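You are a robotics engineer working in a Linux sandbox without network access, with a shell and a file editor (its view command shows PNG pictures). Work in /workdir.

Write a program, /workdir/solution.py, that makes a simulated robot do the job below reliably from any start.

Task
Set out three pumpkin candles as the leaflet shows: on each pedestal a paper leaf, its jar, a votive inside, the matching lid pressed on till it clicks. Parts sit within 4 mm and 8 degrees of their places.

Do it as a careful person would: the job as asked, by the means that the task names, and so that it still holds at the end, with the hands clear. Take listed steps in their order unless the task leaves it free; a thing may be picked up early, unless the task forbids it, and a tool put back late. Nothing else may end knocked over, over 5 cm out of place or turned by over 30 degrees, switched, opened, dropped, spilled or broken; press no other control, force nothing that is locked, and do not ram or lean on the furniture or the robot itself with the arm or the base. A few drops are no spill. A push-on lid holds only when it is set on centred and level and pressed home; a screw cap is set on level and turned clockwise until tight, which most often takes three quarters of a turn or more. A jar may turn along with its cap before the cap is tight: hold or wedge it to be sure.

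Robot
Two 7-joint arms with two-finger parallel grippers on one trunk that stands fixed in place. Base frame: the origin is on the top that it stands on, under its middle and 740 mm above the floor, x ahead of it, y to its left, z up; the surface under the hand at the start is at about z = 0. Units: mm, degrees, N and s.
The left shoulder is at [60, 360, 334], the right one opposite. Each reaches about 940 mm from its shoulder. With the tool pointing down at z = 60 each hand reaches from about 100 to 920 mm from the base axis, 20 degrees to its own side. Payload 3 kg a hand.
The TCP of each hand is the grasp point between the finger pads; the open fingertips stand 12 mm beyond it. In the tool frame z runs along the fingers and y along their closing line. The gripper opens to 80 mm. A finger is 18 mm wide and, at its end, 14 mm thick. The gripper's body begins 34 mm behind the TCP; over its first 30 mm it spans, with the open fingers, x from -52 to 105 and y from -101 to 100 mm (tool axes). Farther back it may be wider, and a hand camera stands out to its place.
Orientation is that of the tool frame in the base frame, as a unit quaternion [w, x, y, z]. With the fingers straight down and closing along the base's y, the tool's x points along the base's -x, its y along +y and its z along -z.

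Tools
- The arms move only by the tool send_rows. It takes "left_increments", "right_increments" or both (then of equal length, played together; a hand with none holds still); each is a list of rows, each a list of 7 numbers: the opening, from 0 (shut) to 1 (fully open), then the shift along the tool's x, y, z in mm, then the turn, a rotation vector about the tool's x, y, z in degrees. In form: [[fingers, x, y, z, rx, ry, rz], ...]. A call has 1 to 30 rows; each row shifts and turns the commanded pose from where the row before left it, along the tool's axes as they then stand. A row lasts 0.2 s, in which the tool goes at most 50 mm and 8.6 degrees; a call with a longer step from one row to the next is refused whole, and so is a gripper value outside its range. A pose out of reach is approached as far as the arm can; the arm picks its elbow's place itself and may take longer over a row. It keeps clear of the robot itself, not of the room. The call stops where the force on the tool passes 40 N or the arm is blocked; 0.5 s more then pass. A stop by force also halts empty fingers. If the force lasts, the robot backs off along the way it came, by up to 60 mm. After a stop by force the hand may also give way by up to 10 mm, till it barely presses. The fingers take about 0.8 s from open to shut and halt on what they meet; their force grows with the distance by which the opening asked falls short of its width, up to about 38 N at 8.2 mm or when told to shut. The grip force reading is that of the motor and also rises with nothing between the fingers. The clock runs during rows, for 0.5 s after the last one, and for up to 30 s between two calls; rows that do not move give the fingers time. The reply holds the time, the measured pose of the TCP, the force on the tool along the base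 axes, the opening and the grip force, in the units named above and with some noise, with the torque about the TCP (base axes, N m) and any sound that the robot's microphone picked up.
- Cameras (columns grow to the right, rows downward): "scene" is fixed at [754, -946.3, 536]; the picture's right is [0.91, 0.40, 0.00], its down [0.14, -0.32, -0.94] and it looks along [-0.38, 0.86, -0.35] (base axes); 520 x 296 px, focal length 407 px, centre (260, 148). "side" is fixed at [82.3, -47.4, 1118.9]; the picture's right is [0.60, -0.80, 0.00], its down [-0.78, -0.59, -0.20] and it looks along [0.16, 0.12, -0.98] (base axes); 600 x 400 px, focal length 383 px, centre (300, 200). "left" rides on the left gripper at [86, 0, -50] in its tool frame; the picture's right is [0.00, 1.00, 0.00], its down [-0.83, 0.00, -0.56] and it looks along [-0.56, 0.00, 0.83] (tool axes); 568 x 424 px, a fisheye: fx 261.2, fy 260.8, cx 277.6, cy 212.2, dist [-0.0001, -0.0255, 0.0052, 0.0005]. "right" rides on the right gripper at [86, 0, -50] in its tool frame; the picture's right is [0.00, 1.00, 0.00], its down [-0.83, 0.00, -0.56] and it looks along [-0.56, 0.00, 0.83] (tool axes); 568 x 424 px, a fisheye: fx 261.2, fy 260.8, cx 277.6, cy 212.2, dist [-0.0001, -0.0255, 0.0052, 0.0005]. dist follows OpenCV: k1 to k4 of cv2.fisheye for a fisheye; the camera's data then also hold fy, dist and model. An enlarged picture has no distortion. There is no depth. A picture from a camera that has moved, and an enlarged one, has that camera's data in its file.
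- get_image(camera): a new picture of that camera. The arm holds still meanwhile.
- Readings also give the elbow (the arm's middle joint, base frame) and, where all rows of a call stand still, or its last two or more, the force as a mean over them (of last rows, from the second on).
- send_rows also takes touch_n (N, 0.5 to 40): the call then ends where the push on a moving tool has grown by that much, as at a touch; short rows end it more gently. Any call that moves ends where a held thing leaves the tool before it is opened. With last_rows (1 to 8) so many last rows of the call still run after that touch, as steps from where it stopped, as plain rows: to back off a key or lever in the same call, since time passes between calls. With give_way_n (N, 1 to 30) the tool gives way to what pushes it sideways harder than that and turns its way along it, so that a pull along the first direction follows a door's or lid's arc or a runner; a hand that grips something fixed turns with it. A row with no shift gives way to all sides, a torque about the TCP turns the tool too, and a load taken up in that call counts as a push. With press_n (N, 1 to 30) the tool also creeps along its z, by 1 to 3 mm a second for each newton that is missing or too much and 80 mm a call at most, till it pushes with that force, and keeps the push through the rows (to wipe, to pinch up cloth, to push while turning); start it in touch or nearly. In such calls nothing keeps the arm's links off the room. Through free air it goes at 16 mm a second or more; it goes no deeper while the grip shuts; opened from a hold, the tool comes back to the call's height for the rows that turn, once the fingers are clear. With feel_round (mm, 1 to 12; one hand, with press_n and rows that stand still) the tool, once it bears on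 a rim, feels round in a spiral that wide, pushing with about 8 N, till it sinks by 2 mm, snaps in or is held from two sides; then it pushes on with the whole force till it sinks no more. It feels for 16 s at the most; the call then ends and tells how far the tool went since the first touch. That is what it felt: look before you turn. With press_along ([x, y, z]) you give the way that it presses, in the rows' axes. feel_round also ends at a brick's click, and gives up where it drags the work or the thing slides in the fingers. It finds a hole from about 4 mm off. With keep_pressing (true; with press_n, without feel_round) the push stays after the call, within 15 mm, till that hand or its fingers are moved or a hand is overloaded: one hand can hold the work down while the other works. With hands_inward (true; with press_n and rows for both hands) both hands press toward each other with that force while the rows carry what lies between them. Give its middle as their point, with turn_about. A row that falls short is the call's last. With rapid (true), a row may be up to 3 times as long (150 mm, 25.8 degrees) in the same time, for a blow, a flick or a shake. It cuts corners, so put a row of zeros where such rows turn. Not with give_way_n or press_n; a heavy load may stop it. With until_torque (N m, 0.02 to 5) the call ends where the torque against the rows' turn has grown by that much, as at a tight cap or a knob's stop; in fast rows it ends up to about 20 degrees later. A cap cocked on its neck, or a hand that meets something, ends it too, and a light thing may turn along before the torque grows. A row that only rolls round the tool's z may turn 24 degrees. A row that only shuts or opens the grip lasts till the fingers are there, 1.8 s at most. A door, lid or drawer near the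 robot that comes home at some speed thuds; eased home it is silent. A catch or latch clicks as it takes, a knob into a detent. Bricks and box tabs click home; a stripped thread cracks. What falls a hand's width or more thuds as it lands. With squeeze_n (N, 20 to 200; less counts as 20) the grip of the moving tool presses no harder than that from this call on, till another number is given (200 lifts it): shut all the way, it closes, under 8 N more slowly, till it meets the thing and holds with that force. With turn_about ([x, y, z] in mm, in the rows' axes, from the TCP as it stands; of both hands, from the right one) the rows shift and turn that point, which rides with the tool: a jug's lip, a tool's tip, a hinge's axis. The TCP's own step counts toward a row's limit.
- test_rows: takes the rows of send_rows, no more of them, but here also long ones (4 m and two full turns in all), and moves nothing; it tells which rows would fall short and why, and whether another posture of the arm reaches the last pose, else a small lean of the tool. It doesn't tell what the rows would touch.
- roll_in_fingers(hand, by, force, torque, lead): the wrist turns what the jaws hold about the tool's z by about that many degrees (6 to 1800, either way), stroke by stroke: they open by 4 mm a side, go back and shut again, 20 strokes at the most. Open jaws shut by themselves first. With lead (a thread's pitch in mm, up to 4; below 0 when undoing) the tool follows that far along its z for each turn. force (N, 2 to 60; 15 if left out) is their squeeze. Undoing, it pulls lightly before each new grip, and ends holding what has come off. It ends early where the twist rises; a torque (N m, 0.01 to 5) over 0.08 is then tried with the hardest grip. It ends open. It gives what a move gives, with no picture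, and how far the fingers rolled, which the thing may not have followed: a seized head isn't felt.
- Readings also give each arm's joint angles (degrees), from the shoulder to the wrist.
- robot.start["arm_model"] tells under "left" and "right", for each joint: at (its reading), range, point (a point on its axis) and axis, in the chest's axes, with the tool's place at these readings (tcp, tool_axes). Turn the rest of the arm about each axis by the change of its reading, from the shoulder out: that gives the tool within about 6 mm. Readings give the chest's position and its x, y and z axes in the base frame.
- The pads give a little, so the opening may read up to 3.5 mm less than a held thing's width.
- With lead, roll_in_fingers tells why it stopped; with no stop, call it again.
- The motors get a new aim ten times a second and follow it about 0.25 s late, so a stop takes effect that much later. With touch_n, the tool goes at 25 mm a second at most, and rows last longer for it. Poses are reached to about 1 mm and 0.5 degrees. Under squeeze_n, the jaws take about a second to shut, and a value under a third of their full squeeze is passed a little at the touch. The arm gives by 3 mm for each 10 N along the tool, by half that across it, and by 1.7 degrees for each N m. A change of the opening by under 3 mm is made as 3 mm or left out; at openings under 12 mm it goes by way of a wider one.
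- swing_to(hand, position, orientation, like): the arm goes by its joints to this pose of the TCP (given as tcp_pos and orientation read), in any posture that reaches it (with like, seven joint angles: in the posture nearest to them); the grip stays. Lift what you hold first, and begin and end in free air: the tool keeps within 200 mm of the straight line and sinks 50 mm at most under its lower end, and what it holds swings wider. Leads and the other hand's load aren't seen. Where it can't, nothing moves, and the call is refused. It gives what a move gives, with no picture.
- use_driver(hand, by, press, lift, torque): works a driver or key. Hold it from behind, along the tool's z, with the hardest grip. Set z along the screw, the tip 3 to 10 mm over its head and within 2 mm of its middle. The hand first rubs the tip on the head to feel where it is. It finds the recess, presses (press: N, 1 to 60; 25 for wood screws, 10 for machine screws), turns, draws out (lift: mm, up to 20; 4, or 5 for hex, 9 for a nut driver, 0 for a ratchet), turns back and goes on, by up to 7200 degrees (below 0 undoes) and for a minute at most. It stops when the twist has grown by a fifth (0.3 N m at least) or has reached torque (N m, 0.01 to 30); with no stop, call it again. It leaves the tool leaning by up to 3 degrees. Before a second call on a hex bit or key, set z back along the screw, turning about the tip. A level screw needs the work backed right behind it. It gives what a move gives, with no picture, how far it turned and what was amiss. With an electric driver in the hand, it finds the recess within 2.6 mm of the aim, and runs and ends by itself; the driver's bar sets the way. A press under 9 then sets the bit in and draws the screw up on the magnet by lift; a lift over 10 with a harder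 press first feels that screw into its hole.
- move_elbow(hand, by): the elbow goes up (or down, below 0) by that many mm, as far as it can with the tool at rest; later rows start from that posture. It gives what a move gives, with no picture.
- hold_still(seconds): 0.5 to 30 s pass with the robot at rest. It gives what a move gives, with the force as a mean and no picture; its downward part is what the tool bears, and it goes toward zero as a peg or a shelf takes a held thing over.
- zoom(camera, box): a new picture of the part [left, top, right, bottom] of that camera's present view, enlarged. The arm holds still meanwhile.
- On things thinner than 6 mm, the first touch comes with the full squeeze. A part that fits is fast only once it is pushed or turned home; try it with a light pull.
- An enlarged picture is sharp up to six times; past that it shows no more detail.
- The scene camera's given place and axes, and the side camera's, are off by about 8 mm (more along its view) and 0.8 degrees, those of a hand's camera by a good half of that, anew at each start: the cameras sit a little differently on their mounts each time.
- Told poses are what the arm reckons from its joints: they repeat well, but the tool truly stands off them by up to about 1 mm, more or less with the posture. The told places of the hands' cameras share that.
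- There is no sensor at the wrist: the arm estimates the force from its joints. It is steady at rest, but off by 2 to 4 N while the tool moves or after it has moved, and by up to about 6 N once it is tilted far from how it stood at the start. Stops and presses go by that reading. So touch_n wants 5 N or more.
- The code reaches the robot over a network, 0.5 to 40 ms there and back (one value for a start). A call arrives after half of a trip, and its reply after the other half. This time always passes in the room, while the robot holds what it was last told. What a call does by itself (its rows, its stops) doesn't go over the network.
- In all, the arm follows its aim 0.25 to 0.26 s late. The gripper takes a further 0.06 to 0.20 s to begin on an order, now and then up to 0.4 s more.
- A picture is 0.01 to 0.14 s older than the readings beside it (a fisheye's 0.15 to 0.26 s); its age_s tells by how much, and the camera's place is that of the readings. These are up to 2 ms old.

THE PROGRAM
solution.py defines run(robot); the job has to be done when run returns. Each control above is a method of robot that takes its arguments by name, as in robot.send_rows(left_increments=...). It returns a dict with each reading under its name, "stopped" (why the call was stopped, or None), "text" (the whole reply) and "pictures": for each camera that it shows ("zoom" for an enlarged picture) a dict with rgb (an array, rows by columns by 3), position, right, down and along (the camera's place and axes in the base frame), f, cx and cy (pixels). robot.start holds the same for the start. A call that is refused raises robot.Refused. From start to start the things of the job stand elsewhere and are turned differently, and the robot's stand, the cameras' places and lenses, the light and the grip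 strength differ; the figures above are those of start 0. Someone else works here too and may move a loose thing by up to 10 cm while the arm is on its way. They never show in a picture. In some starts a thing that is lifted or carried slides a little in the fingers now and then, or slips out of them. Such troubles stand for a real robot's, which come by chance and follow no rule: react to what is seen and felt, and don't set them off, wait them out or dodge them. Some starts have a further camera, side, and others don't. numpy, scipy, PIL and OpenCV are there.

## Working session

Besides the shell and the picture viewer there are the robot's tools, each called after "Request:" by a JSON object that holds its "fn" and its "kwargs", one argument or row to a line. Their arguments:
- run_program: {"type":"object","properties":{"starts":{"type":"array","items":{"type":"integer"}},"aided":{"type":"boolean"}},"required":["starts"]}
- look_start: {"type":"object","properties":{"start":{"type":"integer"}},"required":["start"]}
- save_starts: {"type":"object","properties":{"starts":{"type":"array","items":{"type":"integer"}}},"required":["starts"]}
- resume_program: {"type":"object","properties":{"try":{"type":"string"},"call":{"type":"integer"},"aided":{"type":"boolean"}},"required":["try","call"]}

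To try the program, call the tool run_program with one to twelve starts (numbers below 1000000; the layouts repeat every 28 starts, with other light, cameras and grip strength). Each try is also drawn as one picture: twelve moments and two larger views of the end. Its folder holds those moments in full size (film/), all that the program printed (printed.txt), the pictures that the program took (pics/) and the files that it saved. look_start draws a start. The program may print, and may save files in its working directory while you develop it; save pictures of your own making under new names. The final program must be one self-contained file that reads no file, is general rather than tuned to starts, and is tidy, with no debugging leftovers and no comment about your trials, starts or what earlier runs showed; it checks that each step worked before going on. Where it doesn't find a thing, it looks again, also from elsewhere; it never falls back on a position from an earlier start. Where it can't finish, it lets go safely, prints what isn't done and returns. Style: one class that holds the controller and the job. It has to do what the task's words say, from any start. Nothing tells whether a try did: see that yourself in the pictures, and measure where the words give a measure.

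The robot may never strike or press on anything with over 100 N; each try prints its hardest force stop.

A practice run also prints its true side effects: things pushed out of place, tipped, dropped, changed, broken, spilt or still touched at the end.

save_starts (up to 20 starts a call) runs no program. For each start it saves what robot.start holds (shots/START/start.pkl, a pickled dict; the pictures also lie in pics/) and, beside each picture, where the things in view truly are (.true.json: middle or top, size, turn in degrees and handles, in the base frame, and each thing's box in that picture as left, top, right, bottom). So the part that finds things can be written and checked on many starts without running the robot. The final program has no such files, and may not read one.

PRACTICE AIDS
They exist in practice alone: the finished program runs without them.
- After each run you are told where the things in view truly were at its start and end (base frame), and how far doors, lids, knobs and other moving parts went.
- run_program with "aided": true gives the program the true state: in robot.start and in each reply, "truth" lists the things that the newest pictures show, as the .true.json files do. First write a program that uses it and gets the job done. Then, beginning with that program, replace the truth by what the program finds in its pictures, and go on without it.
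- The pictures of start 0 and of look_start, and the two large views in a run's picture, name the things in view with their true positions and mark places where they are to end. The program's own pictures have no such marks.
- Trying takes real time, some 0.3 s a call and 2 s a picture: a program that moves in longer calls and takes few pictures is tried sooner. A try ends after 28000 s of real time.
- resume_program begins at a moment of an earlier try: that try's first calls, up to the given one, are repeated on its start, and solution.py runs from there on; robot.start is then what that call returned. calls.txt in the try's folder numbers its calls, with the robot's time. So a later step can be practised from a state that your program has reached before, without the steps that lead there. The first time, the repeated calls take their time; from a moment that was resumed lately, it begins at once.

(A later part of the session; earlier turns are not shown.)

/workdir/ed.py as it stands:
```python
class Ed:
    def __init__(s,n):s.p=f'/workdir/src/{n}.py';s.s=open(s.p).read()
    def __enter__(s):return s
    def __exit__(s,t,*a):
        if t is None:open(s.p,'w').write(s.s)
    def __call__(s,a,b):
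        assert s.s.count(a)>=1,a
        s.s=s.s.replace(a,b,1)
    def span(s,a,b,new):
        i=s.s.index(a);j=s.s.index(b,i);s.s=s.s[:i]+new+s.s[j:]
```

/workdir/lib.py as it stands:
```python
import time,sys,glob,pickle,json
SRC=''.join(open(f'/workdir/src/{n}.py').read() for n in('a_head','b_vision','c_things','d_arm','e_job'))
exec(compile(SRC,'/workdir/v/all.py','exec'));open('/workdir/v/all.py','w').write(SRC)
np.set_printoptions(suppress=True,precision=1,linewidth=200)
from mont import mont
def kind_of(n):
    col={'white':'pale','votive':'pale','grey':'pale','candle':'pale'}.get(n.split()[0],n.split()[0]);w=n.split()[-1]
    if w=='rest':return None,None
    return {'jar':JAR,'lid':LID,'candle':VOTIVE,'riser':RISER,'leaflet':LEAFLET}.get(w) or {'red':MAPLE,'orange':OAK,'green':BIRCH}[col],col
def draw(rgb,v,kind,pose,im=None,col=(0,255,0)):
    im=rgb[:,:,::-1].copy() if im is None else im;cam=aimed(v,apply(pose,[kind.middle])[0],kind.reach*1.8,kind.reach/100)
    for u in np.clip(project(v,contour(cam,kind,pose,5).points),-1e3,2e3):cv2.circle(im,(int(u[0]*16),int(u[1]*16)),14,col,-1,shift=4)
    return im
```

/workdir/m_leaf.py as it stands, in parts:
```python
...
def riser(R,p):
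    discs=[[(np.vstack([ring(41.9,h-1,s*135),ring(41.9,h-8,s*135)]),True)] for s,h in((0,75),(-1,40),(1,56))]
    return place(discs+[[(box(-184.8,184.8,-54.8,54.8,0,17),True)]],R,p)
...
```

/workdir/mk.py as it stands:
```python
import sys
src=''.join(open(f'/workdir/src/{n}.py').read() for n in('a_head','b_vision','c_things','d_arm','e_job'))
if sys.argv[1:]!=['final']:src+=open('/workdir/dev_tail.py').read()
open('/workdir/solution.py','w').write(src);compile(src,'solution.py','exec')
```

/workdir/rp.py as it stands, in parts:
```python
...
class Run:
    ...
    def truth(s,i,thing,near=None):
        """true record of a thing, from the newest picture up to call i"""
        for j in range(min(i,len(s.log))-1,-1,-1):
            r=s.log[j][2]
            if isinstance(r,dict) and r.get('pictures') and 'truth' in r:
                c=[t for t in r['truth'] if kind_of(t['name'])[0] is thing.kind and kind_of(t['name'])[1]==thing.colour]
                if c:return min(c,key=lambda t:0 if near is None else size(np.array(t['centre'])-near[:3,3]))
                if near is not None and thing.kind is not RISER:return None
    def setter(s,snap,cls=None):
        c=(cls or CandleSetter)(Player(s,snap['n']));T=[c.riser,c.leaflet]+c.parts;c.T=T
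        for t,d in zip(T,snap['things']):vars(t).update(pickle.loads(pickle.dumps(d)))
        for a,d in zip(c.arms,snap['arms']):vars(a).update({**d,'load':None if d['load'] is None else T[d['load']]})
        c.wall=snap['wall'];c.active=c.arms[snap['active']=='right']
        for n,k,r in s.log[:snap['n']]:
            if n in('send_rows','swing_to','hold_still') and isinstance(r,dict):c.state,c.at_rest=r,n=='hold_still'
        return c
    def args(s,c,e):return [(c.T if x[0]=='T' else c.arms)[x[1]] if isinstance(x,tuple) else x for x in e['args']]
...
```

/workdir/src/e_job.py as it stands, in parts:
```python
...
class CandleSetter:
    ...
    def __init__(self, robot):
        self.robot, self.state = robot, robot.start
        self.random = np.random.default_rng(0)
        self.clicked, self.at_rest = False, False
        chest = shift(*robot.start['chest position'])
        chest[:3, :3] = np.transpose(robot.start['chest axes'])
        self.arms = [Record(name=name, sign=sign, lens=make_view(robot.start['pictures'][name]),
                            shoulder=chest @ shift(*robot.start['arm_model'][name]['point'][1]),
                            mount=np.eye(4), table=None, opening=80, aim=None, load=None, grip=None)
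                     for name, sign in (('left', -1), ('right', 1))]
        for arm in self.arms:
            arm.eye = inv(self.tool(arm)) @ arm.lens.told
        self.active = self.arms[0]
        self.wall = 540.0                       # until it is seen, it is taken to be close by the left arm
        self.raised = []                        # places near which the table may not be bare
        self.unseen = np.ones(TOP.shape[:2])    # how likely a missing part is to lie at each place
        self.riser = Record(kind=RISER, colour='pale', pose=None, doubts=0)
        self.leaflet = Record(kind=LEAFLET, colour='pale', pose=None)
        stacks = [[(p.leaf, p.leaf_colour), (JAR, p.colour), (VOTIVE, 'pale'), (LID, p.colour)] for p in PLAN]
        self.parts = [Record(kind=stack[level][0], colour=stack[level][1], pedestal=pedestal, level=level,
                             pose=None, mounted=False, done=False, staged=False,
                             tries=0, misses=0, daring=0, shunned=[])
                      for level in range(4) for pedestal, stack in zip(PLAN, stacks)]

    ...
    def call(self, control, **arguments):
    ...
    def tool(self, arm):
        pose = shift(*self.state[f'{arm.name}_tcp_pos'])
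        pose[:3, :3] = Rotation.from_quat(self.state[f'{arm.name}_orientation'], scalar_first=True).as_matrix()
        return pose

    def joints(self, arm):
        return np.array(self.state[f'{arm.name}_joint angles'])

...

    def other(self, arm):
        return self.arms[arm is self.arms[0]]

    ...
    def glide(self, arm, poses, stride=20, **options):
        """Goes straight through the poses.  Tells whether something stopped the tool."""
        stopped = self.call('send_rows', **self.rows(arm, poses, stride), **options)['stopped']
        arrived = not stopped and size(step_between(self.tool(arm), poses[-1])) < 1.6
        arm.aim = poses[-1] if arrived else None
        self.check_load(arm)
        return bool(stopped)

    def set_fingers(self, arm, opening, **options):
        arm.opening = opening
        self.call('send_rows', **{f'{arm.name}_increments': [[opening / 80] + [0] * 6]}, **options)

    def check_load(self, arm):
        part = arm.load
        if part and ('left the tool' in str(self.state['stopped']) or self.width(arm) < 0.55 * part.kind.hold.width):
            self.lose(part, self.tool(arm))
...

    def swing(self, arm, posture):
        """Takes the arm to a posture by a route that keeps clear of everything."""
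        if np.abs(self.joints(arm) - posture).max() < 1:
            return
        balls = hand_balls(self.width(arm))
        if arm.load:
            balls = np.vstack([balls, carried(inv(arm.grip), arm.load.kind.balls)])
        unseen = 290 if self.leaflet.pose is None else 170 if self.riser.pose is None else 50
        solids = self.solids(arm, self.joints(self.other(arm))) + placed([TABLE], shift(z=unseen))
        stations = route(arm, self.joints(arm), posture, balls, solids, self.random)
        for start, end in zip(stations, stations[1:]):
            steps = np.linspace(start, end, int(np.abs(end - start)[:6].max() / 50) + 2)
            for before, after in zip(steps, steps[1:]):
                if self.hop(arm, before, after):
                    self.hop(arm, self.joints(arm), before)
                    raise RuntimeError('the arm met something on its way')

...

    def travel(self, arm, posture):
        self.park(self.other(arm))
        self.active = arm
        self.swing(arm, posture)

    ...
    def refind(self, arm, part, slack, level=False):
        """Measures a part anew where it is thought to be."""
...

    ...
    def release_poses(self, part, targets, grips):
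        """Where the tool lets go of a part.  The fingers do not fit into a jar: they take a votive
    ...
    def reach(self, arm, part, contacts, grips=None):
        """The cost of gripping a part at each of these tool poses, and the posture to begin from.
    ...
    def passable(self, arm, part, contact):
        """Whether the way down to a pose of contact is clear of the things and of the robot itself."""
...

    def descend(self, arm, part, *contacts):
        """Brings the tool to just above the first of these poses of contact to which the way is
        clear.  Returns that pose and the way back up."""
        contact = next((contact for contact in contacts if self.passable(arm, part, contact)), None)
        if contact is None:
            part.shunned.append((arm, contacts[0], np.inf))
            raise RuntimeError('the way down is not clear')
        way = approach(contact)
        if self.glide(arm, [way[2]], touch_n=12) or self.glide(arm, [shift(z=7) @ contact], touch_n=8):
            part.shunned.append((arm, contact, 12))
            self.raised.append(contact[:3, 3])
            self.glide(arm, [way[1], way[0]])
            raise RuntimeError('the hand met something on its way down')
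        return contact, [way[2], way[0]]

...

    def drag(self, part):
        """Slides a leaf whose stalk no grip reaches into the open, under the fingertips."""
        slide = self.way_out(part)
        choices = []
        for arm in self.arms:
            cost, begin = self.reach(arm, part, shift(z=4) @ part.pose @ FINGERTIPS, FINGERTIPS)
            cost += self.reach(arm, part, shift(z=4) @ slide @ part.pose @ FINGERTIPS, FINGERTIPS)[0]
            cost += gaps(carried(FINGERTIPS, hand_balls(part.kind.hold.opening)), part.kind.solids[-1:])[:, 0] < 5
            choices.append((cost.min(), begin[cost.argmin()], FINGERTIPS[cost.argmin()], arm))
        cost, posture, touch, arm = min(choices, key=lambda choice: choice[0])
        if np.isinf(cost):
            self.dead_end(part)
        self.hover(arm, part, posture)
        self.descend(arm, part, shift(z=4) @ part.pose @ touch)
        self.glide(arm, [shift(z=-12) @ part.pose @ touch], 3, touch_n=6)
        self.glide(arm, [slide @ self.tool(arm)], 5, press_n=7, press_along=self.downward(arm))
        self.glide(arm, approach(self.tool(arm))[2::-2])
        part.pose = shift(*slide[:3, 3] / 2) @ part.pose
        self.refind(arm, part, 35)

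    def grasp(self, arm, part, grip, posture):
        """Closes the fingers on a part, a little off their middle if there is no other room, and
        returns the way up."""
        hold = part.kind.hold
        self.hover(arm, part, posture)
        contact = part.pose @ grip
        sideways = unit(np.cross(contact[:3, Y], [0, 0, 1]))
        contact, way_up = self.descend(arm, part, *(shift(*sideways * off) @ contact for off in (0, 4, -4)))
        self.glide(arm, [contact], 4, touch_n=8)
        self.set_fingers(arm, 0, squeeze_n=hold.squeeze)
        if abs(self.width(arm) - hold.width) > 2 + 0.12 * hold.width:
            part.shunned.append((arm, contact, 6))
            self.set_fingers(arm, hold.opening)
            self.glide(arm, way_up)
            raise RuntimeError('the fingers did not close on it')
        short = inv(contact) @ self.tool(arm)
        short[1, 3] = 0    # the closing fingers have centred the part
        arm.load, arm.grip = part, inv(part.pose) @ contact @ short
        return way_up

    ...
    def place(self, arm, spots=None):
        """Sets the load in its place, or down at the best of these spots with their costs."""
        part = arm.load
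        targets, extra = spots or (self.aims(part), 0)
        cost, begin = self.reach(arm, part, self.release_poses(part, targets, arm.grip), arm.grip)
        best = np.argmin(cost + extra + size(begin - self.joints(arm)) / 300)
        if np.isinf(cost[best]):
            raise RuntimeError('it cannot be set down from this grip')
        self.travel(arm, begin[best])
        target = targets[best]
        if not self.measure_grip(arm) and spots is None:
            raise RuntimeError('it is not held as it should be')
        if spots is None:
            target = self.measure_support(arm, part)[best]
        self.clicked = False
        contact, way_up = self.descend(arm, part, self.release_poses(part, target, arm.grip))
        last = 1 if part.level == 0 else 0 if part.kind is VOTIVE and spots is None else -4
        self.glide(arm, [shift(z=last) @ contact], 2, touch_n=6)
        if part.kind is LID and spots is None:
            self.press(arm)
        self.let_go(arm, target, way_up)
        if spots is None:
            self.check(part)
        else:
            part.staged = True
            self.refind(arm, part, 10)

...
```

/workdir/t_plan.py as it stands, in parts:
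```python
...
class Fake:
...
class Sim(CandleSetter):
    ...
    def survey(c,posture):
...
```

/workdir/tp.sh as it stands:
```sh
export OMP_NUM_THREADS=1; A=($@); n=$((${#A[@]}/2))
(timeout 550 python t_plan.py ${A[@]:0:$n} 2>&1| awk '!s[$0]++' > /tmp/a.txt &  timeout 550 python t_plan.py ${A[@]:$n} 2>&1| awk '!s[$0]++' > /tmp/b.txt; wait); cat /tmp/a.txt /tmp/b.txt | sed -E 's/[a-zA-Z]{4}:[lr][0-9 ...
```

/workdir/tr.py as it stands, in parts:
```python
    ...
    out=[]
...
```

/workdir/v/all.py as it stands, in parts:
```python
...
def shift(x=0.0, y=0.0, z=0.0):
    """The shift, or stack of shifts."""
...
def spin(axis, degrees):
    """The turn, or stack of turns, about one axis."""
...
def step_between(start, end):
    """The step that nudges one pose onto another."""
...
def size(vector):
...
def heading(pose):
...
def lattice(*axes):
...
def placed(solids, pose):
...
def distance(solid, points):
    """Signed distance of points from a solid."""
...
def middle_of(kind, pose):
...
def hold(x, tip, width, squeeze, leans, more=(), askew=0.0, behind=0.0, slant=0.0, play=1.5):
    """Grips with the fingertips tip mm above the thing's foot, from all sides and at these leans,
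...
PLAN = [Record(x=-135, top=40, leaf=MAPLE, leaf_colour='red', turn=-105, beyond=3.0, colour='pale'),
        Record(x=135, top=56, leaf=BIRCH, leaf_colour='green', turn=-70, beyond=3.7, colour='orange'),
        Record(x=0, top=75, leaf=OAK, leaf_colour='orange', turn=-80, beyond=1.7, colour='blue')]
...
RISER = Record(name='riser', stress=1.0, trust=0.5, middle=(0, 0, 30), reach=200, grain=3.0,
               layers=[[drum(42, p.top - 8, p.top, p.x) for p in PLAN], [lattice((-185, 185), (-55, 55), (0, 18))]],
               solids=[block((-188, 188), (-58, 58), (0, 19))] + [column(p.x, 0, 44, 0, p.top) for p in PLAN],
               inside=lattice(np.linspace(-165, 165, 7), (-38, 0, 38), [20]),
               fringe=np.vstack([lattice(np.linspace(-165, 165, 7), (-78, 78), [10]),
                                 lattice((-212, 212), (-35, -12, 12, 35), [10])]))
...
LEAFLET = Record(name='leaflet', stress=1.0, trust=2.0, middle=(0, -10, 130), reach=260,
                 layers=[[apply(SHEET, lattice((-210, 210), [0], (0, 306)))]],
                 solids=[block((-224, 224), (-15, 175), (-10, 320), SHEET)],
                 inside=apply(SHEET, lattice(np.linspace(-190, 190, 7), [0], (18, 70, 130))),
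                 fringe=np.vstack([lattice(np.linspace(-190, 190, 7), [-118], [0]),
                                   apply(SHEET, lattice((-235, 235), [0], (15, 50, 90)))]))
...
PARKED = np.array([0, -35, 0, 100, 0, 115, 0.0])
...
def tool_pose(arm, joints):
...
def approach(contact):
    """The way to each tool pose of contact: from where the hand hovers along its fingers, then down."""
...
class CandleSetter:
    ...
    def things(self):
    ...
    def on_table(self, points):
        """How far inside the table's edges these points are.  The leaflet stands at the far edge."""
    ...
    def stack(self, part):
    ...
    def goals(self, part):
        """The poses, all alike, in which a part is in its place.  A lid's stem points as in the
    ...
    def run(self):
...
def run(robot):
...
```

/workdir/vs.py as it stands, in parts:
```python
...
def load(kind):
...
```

```bash
cd /workdir && python - <<'E'
from ed import Ed
with Ed('e_job') as r:
    r("mount=np.eye(4), table=None, opening=80, aim=None, load=None, grip=None)","mount=np.eye(4), table=None, opening=80, aim=None, load=None, grip=None, trail=[])")
    r('''    def other(self, arm):''','''    def off(self, arm, pose):
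        """How far the tool is from a pose, in mm and degrees together."""
        return size(step_between(self.tool(arm), pose))

    def other(self, arm):''')
    r('''        arrived = not stopped and size(step_between(self.tool(arm), poses[-1])) < 1.6
        arm.aim = poses[-1] if arrived else None
''','''        arm.aim = poses[-1] if not stopped and self.off(arm, poses[-1]) < 1.6 else None
''')
    r('''        """Takes the arm to a posture by a route that keeps clear of everything."""''',
      '''        """Takes the arm to a posture by a route that keeps clear of everything.  If it does not get
        through, it goes back the way it came."""''')
    r.span("        for start, end in zip(stations, stations[1:]):","    def travel(",'''        trail = [stations[0]]
        for start, end in zip(stations, stations[1:]):
            for step in np.linspace(start, end, int(np.abs(end - start)[:6].max() / 50) + 2)[1:]:
                if not self.hop(arm, trail[-1], step):
                    back, arm.trail = trail if len(trail) > 1 else arm.trail, []
                    for earlier in back[::-1]:
                        self.hop(arm, self.joints(arm), earlier)
                    raise RuntimeError('the arm did not get through')
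                trail.append(step)
        arm.trail = trail

    def hop(self, arm, before, after):
        """One short move by the joints; by rows along the same way if that is refused.  Tells
        whether the tool got there."""
        pose = tool_pose(arm, after)
        turn = Rotation.from_matrix(pose[:3, :3]).as_quat(scalar_first=True)
        try:
            stopped = self.call('swing_to', hand=arm.name, position=pose[:3, 3].tolist(),
                                orientation=turn.tolist(), like=after.tolist())['stopped']
        except RuntimeError:
            ways = tool_pose(arm, np.linspace(before, after, 6)[1:])
            return all(not self.glide(arm, [way], 35) and self.off(arm, way) < 15 for way in ways)
        arm.aim = None if stopped else pose
        self.check_load(arm)
        return not stopped

    def park(self, arm):
        if self.off(arm, tool_pose(arm, PARKED)) > 10:
            self.swing(arm, PARKED)

''')
    r.span("        contact = next((contact for contact in contacts","    def drag(",'''        for contact in contacts:
            if not self.passable(arm, part, contact):
                continue
            way, above = approach(contact), shift(z=7) @ contact
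            met = self.glide(arm, [way[2]], touch_n=12) or self.glide(arm, [above], touch_n=8)
            if not met and self.off(arm, above) < 5:
                return contact, [way[2], way[0]]
            self.glide(arm, [way[1], way[0]])
            if met:
                part.shunned.append((arm, contact, 12))
                self.raised.append(contact[:3, 3])
                raise RuntimeError('the hand met something on its way down')
        part.shunned.append((arm, contacts[0], np.inf))
        raise RuntimeError('the way down is not clear')

    def go_over(self, arm, part, contact, posture):
        """Travels to the posture above a pose of contact, which stays shunned unless the arm gets there."""
        part.shunned.append((arm, contact, 12))
        self.travel(arm, posture)
        part.shunned.pop()

    def hover(self, arm, part, grip, posture):
        """Takes the open hand over a part and finds the part again from there."""
        self.park(self.other(arm))
        self.set_fingers(arm, part.kind.hold.opening)
        expected = part.pose
        self.go_over(arm, part, expected @ grip, posture)
        self.refind(arm, part, 14, part.mounted)
        if size(step_between(expected, part.pose)) > 20:
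            raise RuntimeError('it lies otherwise than it seemed')

''')
    r("self.hover(arm, part, posture)\n        self.descend(","self.hover(arm, part, touch, posture)\n        self.descend(")
    r("self.hover(arm, part, posture)","self.hover(arm, part, grip, posture)")
    r('''        cost, begin = self.reach(arm, part, self.release_poses(part, targets, arm.grip), arm.grip)
''','''        releases = self.release_poses(part, targets, arm.grip)
        cost, begin = self.reach(arm, part, releases, arm.grip)
''')
    r("        self.travel(arm, begin[best])\n","        self.go_over(arm, part, releases[best], begin[best])\n")
    r("(shift(*sideways * off) @ contact for off in (0, 4, -4))","(shift(*sideways * mm) @ contact for mm in (0, 4, -4))")
E
grep -n "off\b" src/e_job.py | head -30; python mk.py; bash tp.sh 0 1 10 15 22 23
```

```text
60:    def off(self, arm, pose):
82:        arm.aim = poses[-1] if not stopped and self.off(arm, poses[-1]) < 1.6 else None
129:            return all(not self.glide(arm, [way], 35) and self.off(arm, way) < 15 for way in ways)
135:        if self.off(arm, tool_pose(arm, PARKED)) > 10:
152:        """All that the arm has to keep off."""
185:        is shifted and turned as little as keeps it off."""
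195:        """By how many mm and degrees a part is off its place."""
527:            if not met and self.off(arm, above) < 5:
574:        """Closes the fingers on a part, a little off their middle if there is no other room, and
741:                off, turned = self.miss(other)
743:                other.done = off < limits[0] and turned < limits[1]
746:                    print(f'{self.describe(other)}: it sits {off:.1f} mm and {turned:.0f} degrees off')

== 0 OK    whiJ:r24/2>> greL:l45/6+3 oraL:l45/6+5 | cpu 19 robot 331 swings 91 
== 1 OK    DRAG oraL:l58/9>> | cpu 24 robot 316 swings 77 
== 10 OK    whiJ:l24/4>> DRAG oraL:r33/14+12 whiL:r59/8+7 | cpu 26 robot 316 swings 80 
== 15 OK    greL:l45/4+6 oraL:l45/11+7 whiJ:l45/8+3 | cpu 16 robot 318 swings 87 
== 22 OK    DRAG oraL:l58/8>> | cpu 24 robot 301 swings 75 
== 23 OK    DRAG oraL:l58/12+7 | cpu 21 robot 312 swings 86 
```

```bash
cd /workdir && cat > t_stat.py <<'E'
import sys;sys.argv=sys.argv[:1]
exec(open('t_plan.py').read())
rows=[]
for s in range(28):
    f=Fake(pickle.load(open(f'shots/{s}/start.pkl','rb')));c=f.c=Sim(f);c.T=truth(s);c.survey(None)
    for p in c.parts[3:]:
        if p.done:continue
        P=middle_of(p.kind,p.pose)*[1,1,0]+[0,0,10]
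        rows.append((p.level,P[0],P[1]-c.riser.pose[1,3],min(size(P[:2]-a.shoulder[:2,3]) for a in c.arms),size(P[:2]),distance(placed(RISER.solids,c.riser.pose)[0],P),distance(placed(LEAFLET.solids,c.leaflet.pose)[0],P),
          min(size(P[:2]-o.pose[:2,3]) for o in c.parts[3:] if o is not p and not o.done),min([size(P[:2]-o.pose[:2,3]) for o in c.parts[:3] if not o.done] or [999])))
rows=np.array(rows);print('x dy base post riser leaflet part leaf')
for l in(1,2,3):print(l,np.sort(rows[rows[:,0]==l,1:],0)[[0,1,2,-2,-1]].round().astype(int).T.tolist())
E
python t_stat.py
```

```text
x dy base post riser leaflet part leaf
1 [[44, 48, 63, 508, 526], [-401, -387, -370, 252, 325], [133, 134, 135, 534, 547], [103, 114, 125, 610, 616], [53, 56, 59, 227, 230], [44, 49, 58, 469, 472], [80, 86, 96, 317, 337], [132, 143, 149, 718, 843]]
2 [[63, 79, 113, 530, 538], [-529, -524, -468, 103, 111], [151, 167, 183, 546, 547], [93, 103, 113, 658, 711], [44, 50, 53, 341, 341], [44, 48, 54, 445, 452], [67, 67, 75, 259, 268], [152, 159, 176, 823, 845]]
3 [[37, 77, 102, 652, 672], [-479, -475, -453, 0, 96], [139, 158, 173, 609, 662], [104, 107, 124, 691, 783], [48, 48, 51, 295, 312], [44, 49, 53, 465, 471], [75, 85, 85, 223, 233], [256, 264, 338, 785, 824]]
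```

```bash
cd /workdir && cat > t_rand.py <<'E'
import sys;A=sys.argv[1:];sys.argv=sys.argv[:1]
exec(open('t_plan.py').read())
import io,contextlib,collections
class Rand(Sim):
    def survey(c,posture):
        super().survey(posture);rng=np.random.default_rng(c.seed);loose=[p for p in c.parts[3:]]
        for p in loose:p.pose=None;p.done=False
        for p in loose:
            k=p.level-1
            while 1:
                P=np.array([rng.uniform(40,300 if rng.random()<.7 else 620),c.riser.pose[1,3]+rng.uniform(-480,(320,120,100)[k]),10])
                if min(size(P[:2]-a.shoulder[:2,3]) for a in c.arms)<(133,140,139)[k] or size(P[:2])<(103,93,104)[k] or P[1]<c.wall-1200 or P[1]<-570:continue
                if P[0]<70 and abs(P[1])>250:continue
                if distance(placed(RISER.solids,c.riser.pose)[0],P)<(53,44,48)[k] or distance(placed(LEAFLET.solids,c.leaflet.pose)[0],P)<44:continue
                if any(size(P[:2]-o.pose[:2,3])<(132 if o.level==0 else 75) for o in c.parts if o.pose is not None and not o.done):continue
                p.pose=shift(*P[:2])@spin(Z,rng.uniform(0,360));break
        c.first={id(p):p.pose[:2,3].round() for p in loose}
for s in map(int,A):
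    f=Fake(pickle.load(open(f'shots/{s%28}/start.pkl','rb')));c=f.c=Rand(f);c.seed=s;c.T=truth(s%28);c.log=[];t=time.time();o=io.StringIO()
    def lose(part,pose,c=c):pass
    c.lose=lose
    with contextlib.redirect_stdout(o):c.run()
    L=collections.Counter(o.getvalue().split('\n')[:-2]);last=o.getvalue().split('\n')[-2]
    print(s,'OK' if last.startswith('All') else last+str([(c.first[id(p)].tolist(),p.tries) for p in c.parts[3:] if not p.done and p.tries]+[c.riser.pose[:2,3].round().tolist()]),dict(L) or '',f'cpu {time.time()-t:.0f} t {f.t:.0f} moves {len(c.log)}',flush=True)
E
export OMP_NUM_THREADS=1; nohup python t_rand.py $(seq 1000 1055) > /tmp/rand.txt 2>&1 &
sleep 570; cat /tmp/rand.txt
```

```text
1000 OK  cpu 19 t 320 moves 13
1001 OK  cpu 19 t 271 moves 12
1002 OK  cpu 24 t 336 moves 14
1003 OK  cpu 33 t 381 moves 17
1004 OK  cpu 19 t 281 moves 13
1005 OK  cpu 24 t 316 moves 13
1006 OK  cpu 22 t 320 moves 12
1007 OK  cpu 32 t 326 moves 14
1008 OK  cpu 23 t 309 moves 12
1009 OK  cpu 28 t 309 moves 14
1010 OK  cpu 21 t 282 moves 12
1011 OK  cpu 21 t 302 moves 12
1012 OK  cpu 21 t 293 moves 12
1013 OK  cpu 22 t 262 moves 12
1014 OK  cpu 19 t 315 moves 13
1015 OK  cpu 17 t 287 moves 12
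1016 OK  cpu 17 t 281 moves 12
1017 OK  cpu 18 t 291 moves 12
1018 OK  cpu 24 t 307 moves 13
1019 OK  cpu 17 t 288 moves 12
1020 OK  cpu 19 t 277 moves 12
1021 OK  cpu 19 t 281 moves 12
1022 OK  cpu 21 t 292 moves 12
1023 OK  cpu 20 t 317 moves 13
1024 OK  cpu 19 t 284 moves 12
1025 OK  cpu 22 t 314 moves 13
```

```bash
cd /workdir && cat > t_slip.py <<'E'
from rp import *
from tr import truth
for s in range(28):
    o=[(t['name'],round(t['tilt'])) for t in truth(s) if t.get('tilt',0)>5 and 'leaf' not in t['name']]
    if o:print(s,o)
for d in sorted(glob.glob('runs/01[3457]*')+glob.glob('runs/02[5-79]*')+glob.glob('runs/0[3-9]*')):
    try:R=Run(d)
    except Exception:continue
    for e in R.events:
        if e['name'] in('pick','place') and 'slipped' in e.get('error',''):
            i=e['after']['n']-1;n,k,r=R.log[i];a='left' if e['args'][0][1]==0 else 'right'
            ix=e['args'][1][1] if e['name']=='pick' else e['before']['arms'][e['args'][0][1]]['load']
            col=e['before']['things'][ix]['colour'];lev=e['before']['things'][ix]['level'];P=np.array(r[a+'_tcp_pos']);T=None
            for j in range(i+1,len(R.log)):
                rr=R.log[j][2]
                if isinstance(rr,dict) and rr.get('pictures') and 'truth' in rr:
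                    C=[t for t in rr['truth'] if kind_of(t['name'])[0] and kind_of(t['name'])[0].name==('leaf','jar','votive','lid')[lev] and kind_of(t['name'])[1]==col and size(np.array(t['centre'][:2])-P[:2])<(120 if lev==2 else 900)]
                    if C:T=C[0];break
            print(d[5:],i,e['name'],n,col,lev,P.round(),r.get('heard') or '',T and (np.round(T['centre']).tolist(),round(T['tilt'])))
E
python t_slip.py; cat /tmp/rand.txt | tail -n +27
```

```text
4 [('white pumpkin jar', 86)]
013_start60 433 pick send_rows blue 3 [461.  31. 106.]  ([461.0, 29.0, 25.0], 0)
014_start103 348 pick send_rows red 0 [ 544. -207.  113.]  ([546.0, -254.0, 14.0], 0)
015_start47 389 pick send_rows pale 2 [414. -53. 109.]  ([425.0, -56.0, 19.0], 0)
015_start47 557 pick send_rows blue 3 [363. -99. 117.]  ([351.0, -104.0, 25.0], 0)
025_start162 284 place swing_to pale 2 [476.  65. 138.]  ([475.0, 55.0, 19.0], 0)
026_start168 211 pick send_rows orange 1 [388. 426. 120.]  ([376.0, 420.0, 24.0], 0)
027_start193 149 pick send_rows pale 1 [201. 296.  99.]  ([185.0, 307.0, 24.0], 0)
027_start193 293 pick send_rows pale 2 [538. -97.  94.]  ([546.0, -97.0, 19.0], 0)
027_start193 351 pick send_rows pale 2 [ 610. -119.   94.]  ([611.0, -108.0, 19.0], 0)
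027_start194 371 pick send_rows orange 3 [ 393. -113.  127.]  ([358.0, -127.0, 25.0], 0)
029_start205 385 pick send_rows orange 3 [289. -66. 102.]  ([285.0, -60.0, 25.0], 0)
029_start206 378 pick send_rows pale 2 [ 461. -396.  105.]  ([464.0, -410.0, 19.0], 0)
029_start213 248 pick send_rows pale 2 [ 393. -200.   90.]  ([389.0, -186.0, 19.0], 0)
1026 OK  cpu 17 t 267 moves 11
```

```bash
cd /workdir && cat sc.py; cat > t_trace.py <<'E'
from rp import *
R=Run(sys.argv[1]);name=sys.argv[2];last=None
ev={}
for e in R.events:
    if e['name'] in('pick','place','nudge','press'):ev.setdefault(e['after']['n'],[]).append(e['name'])
for i,(n,k,r) in enumerate(R.log):
    if isinstance(r,dict) and r.get('pictures') and 'truth' in r:
        for t in r['truth']:
            if name in t['name']:
                cur=np.round([*t['centre'],t['yaw'],t['tilt']],1)
                if last is None or np.abs(cur-last).max()>.3:print(i,cur);last=cur
print([(k,v) for k,v in ev.items() if 'press' in v or 'nudge' in v])
E
python t_trace.py 029_start221 'orange pumpkin'; python rp.py 029_start221 0 999 find_at measure_grip | grep orajar; for r in 025 026 027; do python sc.py $r; done
```

```text
"""end state of aided runs against the goal"""
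from rp import *
def score(name):
    R=Run(name);T={}
    for n,k,r in R.log[-3:]:
        for t in r.get('truth',[]):
            T[t['name']+(str(np.round(np.array(t['centre'][:2])/30)) if 'votive' in t['name'] else '')]=t
    ri=T['grey candle riser'];Rz=shift(*ri['centre'][:2])@spin(Z,ri['yaw']);o=[];bad=0
    for p,col in zip(PLAN,('white','orange','blue')):
        for kind,nme,z in((p.leaf,p.leaf_colour+' ',0),(JAR,col+' pumpkin jar',1),(LID,col+' jar lid',42)):
            t=next((t for n,t in T.items() if n.startswith(nme) and kind_of(t['name'])[0] is kind),None)
            if t is None:o.append('?');continue
            G=Rz@shift(p.x,0,p.top+z)
            if z==0:G=G@spin(Z,p.turn)@shift(p.beyond+{id(MAPLE):.6,id(OAK):-.8,id(BIRCH):1}[id(kind)])
            d=np.array(t['centre'])-G[:3,3]-[0,0,MID[kind.name]];per=360/len(kind.turns);y=(t['yaw']-heading(G)+per/2)%per-per/2
            w=size(d)>3.5 or abs(y)>6.5 or t['tilt']>3;bad+=w
            o.append(f"{size(d):.1f}/{abs(y):.0f}"+('!' if w else ''))
        o.append('|')
    print(R.dir[5:],' '.join(o),f"t={R.log[-1][2].get('time_s',0):.0f}")
for n in sys.argv[1:]:
    for d in sorted(glob.glob(f'runs/{n}*')):
        try:score(d)
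        except Exception as x:print(d,'ERR',repr(x))
0 [501. 338.  24. -86.   0.]
210 [ 361.   68.  171. -152.    1.]
220 [ 361.   69.   81. -153.    0.]
382 [ 362.   69.   81. -153.    0.]
[(348, ['press']), (378, ['press']), (405, ['press'])]
 201 find_at   l orajar  -0.4 -0.2 -0.1 y -0.4 t  0/0
 211 measure_g l orajar  -0.5 -1.1 -0.3 y -6.1 t  1/1 | blind  -0.2 -0.3 -0.5 y -6.8 t  0/1 
 222 find_at   l orajar   0.4 -0.3 -0.1 y -1.3 t  0/0
 292 find_at   r orajar   0.9 -0.4 -0.2 y -1.7 t  0/0
 373 find_at   l orajar   0.6  0.6 -0.3 y -0.6 t  0/0
025_start141 0.5/0 1.0/0 2.2/0 | 0.8/0 0.0/1 0.0/0 | 0.9/0 0.0/0 0.0/0 | t=0
025_start150 0.9/0 1.0/0 1.0/3 | 0.7/0 1.1/2 1.1/0 | 0.9/0 0.0/0 0.0/1 | t=0
025_start159 1.6/4 1.2/2 1.2/1 | 0.7/0 1.2/1 1.2/0 | 0.9/0 1.4/1 1.4/2 | t=0
025_start162 0.9/0 2.4/1 2.4/1 | 0.7/0 1.2/1 1.2/0 | 1.5/0 0.0/1 0.0/1 | t=0
025_start163 2.5/1 1.3/2 1.3/1 | 0.7/1 1.3/0 1.3/1 | 1.2/1 1.0/1 1.0/0 | t=0
025_start167 0.6/0 0.5/1 0.5/2 | 0.4/0 0.9/0 0.9/1 | 1.5/0 1.4/1 1.4/2 | t=0
026_start168 0.4/0 0.4/1 0.4/1 | 0.4/1 1.3/1 1.3/0 | 1.9/1 1.4/1 1.4/4 | t=0
026_start170 1.0/0 2.1/1 2.1/1 | 1.3/0 1.9/1 1.9/0 | 1.4/0 0.0/0 0.0/0 | t=0
026_start171 0.3/0 0.9/0 0.9/0 | 1.3/1 1.1/0 1.1/0 | 0.1/0 1.4/1 1.4/0 | t=0
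026_start174 1.1/0 0.5/1 0.5/4 | 0.6/0 1.8/3 1.8/0 | 0.9/0 1.0/0 1.0/2 | t=0
026_start175 0.7/0 1.1/1 1.1/1 | 0.9/0 1.2/1 1.2/1 | 0.9/0 2.0/0 2.0/3 | t=0
026_start176 1.5/0 1.0/0 1.0/1 | 0.7/0 1.0/1 1.0/1 | 1.1/1 0.0/1 0.0/2 | t=0
026_start178 2.0/0 3.1/0 3.1/3 | 2.6/0 3.4/0 3.4/0 | 1.2/0 1.0/0 1.0/1 | t=0
026_start179 0.5/1 1.0/1 1.0/0 | 1.7/0 2.2/1 2.2/1 | 1.5/0 1.0/2 1.0/0 | t=0
026_start180 2.3/0 1.2/1 1.2/0 | 1.9/1 1.0/0 1.0/1 | 1.9/0 2.2/0 2.2/0 | t=0
026_start191 1.1/0 1.3/2 1.3/2 | 1.6/1 1.3/1 1.3/1 | 0.3/0 1.0/0 1.0/1 | t=0
027_start181 1.0/0 1.1/2 1.1/0 | 1.3/0 1.1/3 1.1/1 | 1.1/0 2.2/1 2.2/1 | t=0
027_start182 1.4/0 2.1/2 2.1/1 | 2.3/0 1.4/2 1.4/1 | 2.1/1 0.0/1 0.0/1 | t=0
027_start184 1.5/0 1.4/1 1.4/1 | 0.7/0 1.0/2 1.0/1 | 1.2/0 0.0/1 0.0/1 | t=0
027_start185 1.5/0 2.2/0 2.2/0 | 1.6/1 1.0/0 1.0/0 | 0.9/0 1.0/1 1.0/1 | t=0
027_start186 1.6/0 1.1/1 1.1/1 | 0.8/0 0.2/0 0.2/0 | 0.9/0 1.0/1 1.0/1 | t=0
027_start188 0.5/0 1.4/2 1.4/1 | 0.6/0 316.3/3! 276.6/120! | 0.2/0 0.0/3 0.0/1 | t=0
027_start189 1.2/0 2.8/1 2.8/1 | 0.6/0 0.9/1 0.9/1 | 1.5/0 2.2/1 2.2/1 | t=0
027_start193 0.6/0 0.8/1 1.3/1 | 0.7/0 1.9/0 1.9/1 | 1.5/0 1.0/2 1.0/0 | t=0
027_start194 1.1/0 2.4/3 2.4/0 | 1.3/1 0.2/1 0.2/1 | 0.2/0 1.0/1 1.0/1 | t=0
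027_start200 0.8/0 1.1/0 1.1/1 | 1.8/0 3.4/1 3.4/1 | 1.2/0 2.0/2 2.0/1 | t=0
```

```bash
cd /workdir && cat > t_vot.py <<'E'
from rp import *
E=[]
for d in sorted(glob.glob('runs/02[5-79]*')+glob.glob('runs/0[3-9]*')):
    try:R=Run(d)
    except Exception:continue
    V={};J={};ri=None
    for n,k,r in R.log:
        if not isinstance(r,dict) or not r.get('pictures'):continue
        for t in r.get('truth',[]):
            if 'riser' in t['name']:ri=t
            if t['centre'][2] in(66,82,101) and 'votive' in t['name']:V[t['centre'][2]]=t
            if t['centre'][2] in(65,81,100) and 'pumpkin' in t['name']:J[t['centre'][2]+1]=t
    if not ri:continue
    Rz=shift(*ri['centre'][:2])@spin(Z,ri['yaw'])
    for p in PLAN:
        z=p.top+26
        if z in V and z in J:
            G=(Rz@shift(p.x))[:2,3];v,j=np.array(V[z]['centre'][:2]),np.array(J[z]['centre'][:2]);E.append((size(v-G),size(j-G),size(v-j)))
E=np.array(E);print(len(E),E.mean(0),np.sort(E,0)[-10:].T)
E
python t_vot.py; cat /tmp/rand.txt | tail -n +28
```

```text
107 [1.5 1.2 0.9] [[3.  3.  3.  3.1 3.2 3.2 3.2 3.4 3.7 3.9]
 [2.2 2.2 2.4 2.4 2.8 2.8 2.8 3.1 3.4 3.4]
 [2.  2.2 2.2 2.2 2.2 2.2 2.2 2.2 2.2 2.2]]
1027 Not done: red leaf, white jar, votive for the white jar, white lid[[217.0, 241.0]] {'red leaf: no free spot on the table': 20} cpu 23 t 217 moves 9
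1028 OK  cpu 18 t 282 moves 12
```

```bash
cd /workdir && cat > t_judge.py <<'E'
from rp import *
E=[]
for d in sorted(glob.glob('runs/02[5-79]*')+glob.glob('runs/0[3-9]*')):
    try:R=Run(d)
    except Exception:continue
    for e in R.events:
        if e['name']!='judge' or 'error' in e:continue
        c=R.setter(e['after']);p=R.args(c,e)[0];leaf,jar,_,lid=c.stack(p);i=e['after']['n']
        if not jar.mounted:continue
        top=lid if lid.mounted else jar
        t=R.truth(i,top,top.pose);ri=R.truth(i,c.riser)
        if not t or not ri:continue
        G=(shift(*ri['centre'][:2])@spin(Z,ri['yaw'])@shift(p.pedestal.x))[:2,3];true=np.array(t['centre'][:2])-G;seen=jar.pose[:2,3]-c.goals(jar)[0][:2,3]
        E.append((top.level,p.pedestal.x,*seen,*true,*(seen-true),d[5:],i))
A=np.array([e[:8] for e in E],float)
for l in(1,3):
    for x in(-135,0,135):
        a=A[(A[:,0]==l)&(A[:,1]==x)];print(l,x,len(a),'seen',a[:,2:4].mean(0).round(2).tolist(),a[:,2:4].std(0).round(2).tolist(),'true',a[:,4:6].mean(0).round(2).tolist(),a[:,4:6].std(0).round(2).tolist(),'err',a[:,6:8].mean(0).round(2).tolist(),a[:,6:8].std(0).round(2).tolist())
for e in E:
    if size(np.array(e[4:6]))>2.7 or size(np.array(e[6:8]))>2:print(e[8],e[9],e[0],e[1],np.round(e[2:8],1))
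E
python t_judge.py
```

```text
1 -135 39 seen [-0.49, 0.44] [0.91, 0.64] true [-0.63, 0.2] [1.19, 0.62] err [0.13, 0.24] [0.75, 0.51]
1 0 38 seen [-0.08, -0.0] [0.43, 0.48] true [-0.18, 0.03] [0.56, 0.74] err [0.1, -0.03] [0.48, 0.52]
1 135 37 seen [-0.04, 0.13] [0.75, 0.59] true [-0.18, 0.17] [1.11, 0.73] err [0.14, -0.05] [0.82, 0.6]
3 -135 68 seen [0.05, 0.96] [0.71, 0.85] true [-0.0, 0.71] [1.04, 1.0] err [0.05, 0.25] [0.77, 0.72]
3 0 67 seen [0.0, 0.61] [0.59, 1.03] true [0.18, 0.45] [0.71, 0.97] err [-0.18, 0.16] [0.5, 0.68]
3 135 66 seen [0.3, 0.34] [0.83, 1.06] true [0.55, 0.29] [1.2, 1.01] err [-0.26, 0.05] [1.02, 0.82]
025_start163 412 3 135 [-0.   1.6 -1.2 -0.5  1.2  2. ]
026_start168 411 3 135 [ 0.5  3.   2.2  1.7 -1.7  1.3]
026_start170 395 3 135 [-0.  -0.9 -1.6  1.   1.6 -1.8]
026_start170 432 3 135 [ 0.2 -1.1 -1.6  1.   1.8 -2.1]
026_start178 202 1 -135 [-3.1 -0.3 -2.6 -1.  -0.4  0.6]
026_start178 398 3 -135 [ 2.1  0.3  2.4 -2.  -0.2  2.3]
026_start178 434 3 135 [ 0.9 -2.2  1.6 -3.  -0.7  0.8]
026_start178 470 3 -135 [ 1.2 -0.   2.4 -2.  -1.1  1.9]
026_start178 475 3 135 [ 1.6 -1.8  1.6 -3.  -0.   1.2]
026_start191 384 3 135 [ 0.3  2.  -1.2  0.5  1.5  1.5]
026_start191 424 3 135 [-0.4  2.4 -1.2  0.5  0.8  1.9]
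027_start181 156 1 -135 [-3.   1.1 -3.4  0.   0.4  1. ]
027_start184 314 3 -135 [-1.   2.9 -2.   2.   1.   0.9]
027_start189 318 3 -135 [-1.1  1.5 -1.6  2.3  0.5 -0.8]
027_start189 377 3 -135 [-1.   1.2 -1.6  2.3  0.5 -1.1]
027_start193 183 1 -135 [-2.3  1.3 -2.9  1.2  0.6  0.1]
027_start200 401 3 135 [ 1.5  0.6  3.3  0.9 -1.7 -0.4]
027_start200 440 3 135 [ 1.7 -0.3  3.3  0.9 -1.6 -1.3]
029_start213 427 3 135 [ 1.6  0.6 -1.   1.   2.6 -0.4]
029_start216 360 3 -135 [-0.6  1.7 -2.   2.   1.4 -0.3]
029_start216 424 3 -135 [-0.6  1.8 -2.   2.   1.4 -0.2]
029_start224 408 3 135 [ 0.6  1.6  2.2  1.7 -1.6 -0. ]
029_start224 448 3 135 [ 0.7  1.4  2.2  1.7 -1.5 -0.3]
```

```bash
cd /workdir && python - <<'E'
from ed import Ed
with Ed('e_job') as r:
    r("        points = lattice(range(180, 620, 40), range(-440, 480, 40), [20])\n","        points = lattice(range(160, 680, 40), range(-540, 640, 40), [20]) + [*self.random.uniform(-20, 20, 2), 0]\n")
    r('''        cost = np.where((room > 25) & (self.on_table(points) > 120), np.maximum(1 - room / 110, 0) * 3, np.inf)
''','''        cost = np.maximum(1 - room / 110, 0) * 3 + np.maximum(25 - room, 0) / 2
        cost[(room < 5) | (self.on_table(points) < 120)] = np.inf
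''')
E
sleep 500; cat /tmp/rand.txt | tail -n +30
```

```text
1029 OK  cpu 18 t 288 moves 12
1030 OK  cpu 27 t 342 moves 15
1031 OK  cpu 18 t 320 moves 13
1032 OK  cpu 16 t 288 moves 12
1033 OK  cpu 17 t 295 moves 12
1034 OK  cpu 17 t 332 moves 13
1035 OK  cpu 29 t 352 moves 15
1036 OK  cpu 19 t 306 moves 12
1037 OK  cpu 22 t 296 moves 14
1038 OK  cpu 16 t 304 moves 13
1039 OK  cpu 16 t 299 moves 12
1040 OK  cpu 15 t 294 moves 12
1041 OK  cpu 18 t 282 moves 12
1042 OK  cpu 16 t 313 moves 13
1043 OK  cpu 15 t 300 moves 13
1044 OK  cpu 14 t 288 moves 12
1045 OK  cpu 15 t 326 moves 12
1046 OK  cpu 22 t 296 moves 13
1047 OK  cpu 15 t 291 moves 12
1048 OK  cpu 15 t 272 moves 12
1049 OK  cpu 17 t 316 moves 13
1050 OK  cpu 16 t 279 moves 12
1051 OK {'votive for the white jar: no grip reaches it': 3} cpu 35 t 359 moves 14
1052 OK  cpu 19 t 271 moves 12
1053 OK {'white lid: no clear route': 1} cpu 42 t 348 moves 15
1054 OK  cpu 19 t 255 moves 11
1055 OK {'white jar: no grip reaches it': 5} cpu 34 t 403 moves 14
```

```bash
cd /workdir && python - <<'E'
s=open('t_rand.py').read()
s=s.replace("        for p in loose:p.pose=None;p.done=False\n","""        for p in loose:p.pose=None;p.done=False
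        if c.seed>=2000:
            T=[c.riser,c.leaflet]+[p for p in c.parts[:3] if not p.done];P0=[t.pose for t in T]
            for _ in range(2000):
                d=shift(rng.uniform(-50,30),rng.uniform(-110,110))
                for t,P in zip(T,P0):t.pose=d@P@spin(Z,rng.uniform(0,360) if t.kind.name=='leaf' else rng.uniform(-4,4)+180*(t is c.riser and rng.random()<.15))
                B=np.array([[60,360,10],[60,-360,10.]])
                if distance(placed(RISER.solids,c.riser.pose)[0],B).min()<100 or c.riser.pose[0,3]<210:continue
                if all(min(size(B[:,:2]-t.pose[:2,3]))>152 and size(t.pose[:2,3])>150 and t.pose[0,3]>55 for t in T[2:]):break
            c.wall+=max(d[1,3],0) if c.wall<540 else d[1,3];c.wall=max(c.wall,534)
            c.raised=[p.pose[:3,3] for p in c.things() if p.pose[2,3]>5]
""").replace("for p in loose}","for p in c.parts}").replace("for p in c.parts[3:] if not p.done and p.tries","for p in c.parts if not p.done and p.tries").replace("c.riser.pose[:2,3].round().tolist()]","c.riser.pose[:2,3].round().tolist(),round(heading(c.riser.pose)),c.wall]")
open('t_rand.py','w').write(s)
E
export OMP_NUM_THREADS=1; nohup python t_rand.py 1027 $(seq 2000 2083) > /tmp/rand.txt 2>&1 &
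sleep 575; grep -v 'OK  cpu' /tmp/rand.txt; wc -l /tmp/rand.txt
```

```text
30 /tmp/rand.txt
```

```bash
sleep 575; wc -l /tmp/rand.txt
```

```text
57 /tmp/rand.txt
```

```bash
sleep 575; grep -v 'OK  cpu' /tmp/rand.txt; wc -l /tmp/rand.txt
```

```text
2032 OK {'orange jar: no grip reaches it': 2} cpu 37 t 345 moves 15
2034 Not done: red leaf, white jar, votive for the white jar, white lid[([441.0, 641.0], 20), [273.0, 232.0], 95, np.float64(881.8640924289907)] {'red leaf: no grip reaches its place': 20} cpu 57 t 239 moves 9
2050 OK {'votive for the orange jar: no clear route': 1} cpu 38 t 313 moves 14
2053 OK {'white lid: no grip reaches it': 1} cpu 28 t 328 moves 13
2062 Not done: red leaf, white jar, votive for the white jar, white lid[([508.0, 517.0], 20), [340.0, 108.0], -86, np.float64(757.765823595376)] {'red leaf: no grip reaches its place': 20} cpu 46 t 171 moves 7
2074 OK {'white lid: no grip reaches it': 2} cpu 28 t 312 moves 13
2081 OK {'orange lid: no clear route': 1} cpu 48 t 370 moves 16
83 /tmp/rand.txt
```

```bash
cd /workdir && ls && wc -l src/*.py && cat mk.py
```

```text
__pycache__
base.py
cal0.npy
cal20.npy
conv.py
dev_tail.py
ed.py
kin.py
leaves.pkl
lib.py
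lids.pkl
m_birch.py
m_col.py
m_col2.py
m_collect.py
m_env.py
m_eye.py
m_goal.py
m_goal2.py
m_jar.py
m_leaf.py
m_leaf2.py
m_pad.py
m_pad2.py
m_parts.py
m_ris.py
m_riser.py
m_shape.py
m_stalk.py
m_vot.py
mk.py
mkreplay.py
mont.py
mounts.pkl
pics
pk.py
route.pkl
routes.pkl
rp.py
runs
sc.py
self.pkl
shapes0.py
shots
solution.py
src
src_014
src_027
start0
sv.py
t_188.py
t_bias.py
t_cal.py
t_dbg.py
t_down.py
t_drag.py
t_ev.py
t_fix.py
t_grip.py
t_grip2.py
t_ik.py
t_judge.py
t_leaflet.py
t_leaflet2.py
t_lf3.py
t_lf4.py
t_lid.py
t_lid2.py
t_lid3.py
t_lidgrip.py
t_lie.py
t_moved.py
t_near.py
t_ov.py
t_ov2.py
t_ov3.py
t_pl.py
t_plan.py
t_post.py
t_probe.py
t_q.py
t_rand.py
t_rb.py
t_rec.py
t_rel.py
t_rel2.py
t_route.py
t_route2.py
t_route3.py
t_route4.py
t_scan.py
t_self.py
t_self2.py
t_self3.py
t_self4.py
t_self5.py
t_shape.py
t_show.py
t_slip.py
t_stat.py
t_stem.py
t_swing.py
t_swing2.py
t_tight.py
t_top.py
t_trace.py
t_track.py
t_vis.py
t_vot.py
t_wall.py
t_why.py
tp.sh
tr.py
v
views_jar.pkl
views_leaf.pkl
views_lid.pkl
views_votive.pkl
vis.py
vs.py
x_lid.py
  148 src/a_head.py
  321 src/b_vision.py
  117 src/c_things.py
  245 src/d_arm.py
  851 src/e_job.py
 1682 total
import sys
src=''.join(open(f'/workdir/src/{n}.py').read() for n in('a_head','b_vision','c_things','d_arm','e_job'))
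if sys.argv[1:]!=['final']:src+=open('/workdir/dev_tail.py').read()
open('/workdir/solution.py','w').write(src);compile(src,'solution.py','exec')
```

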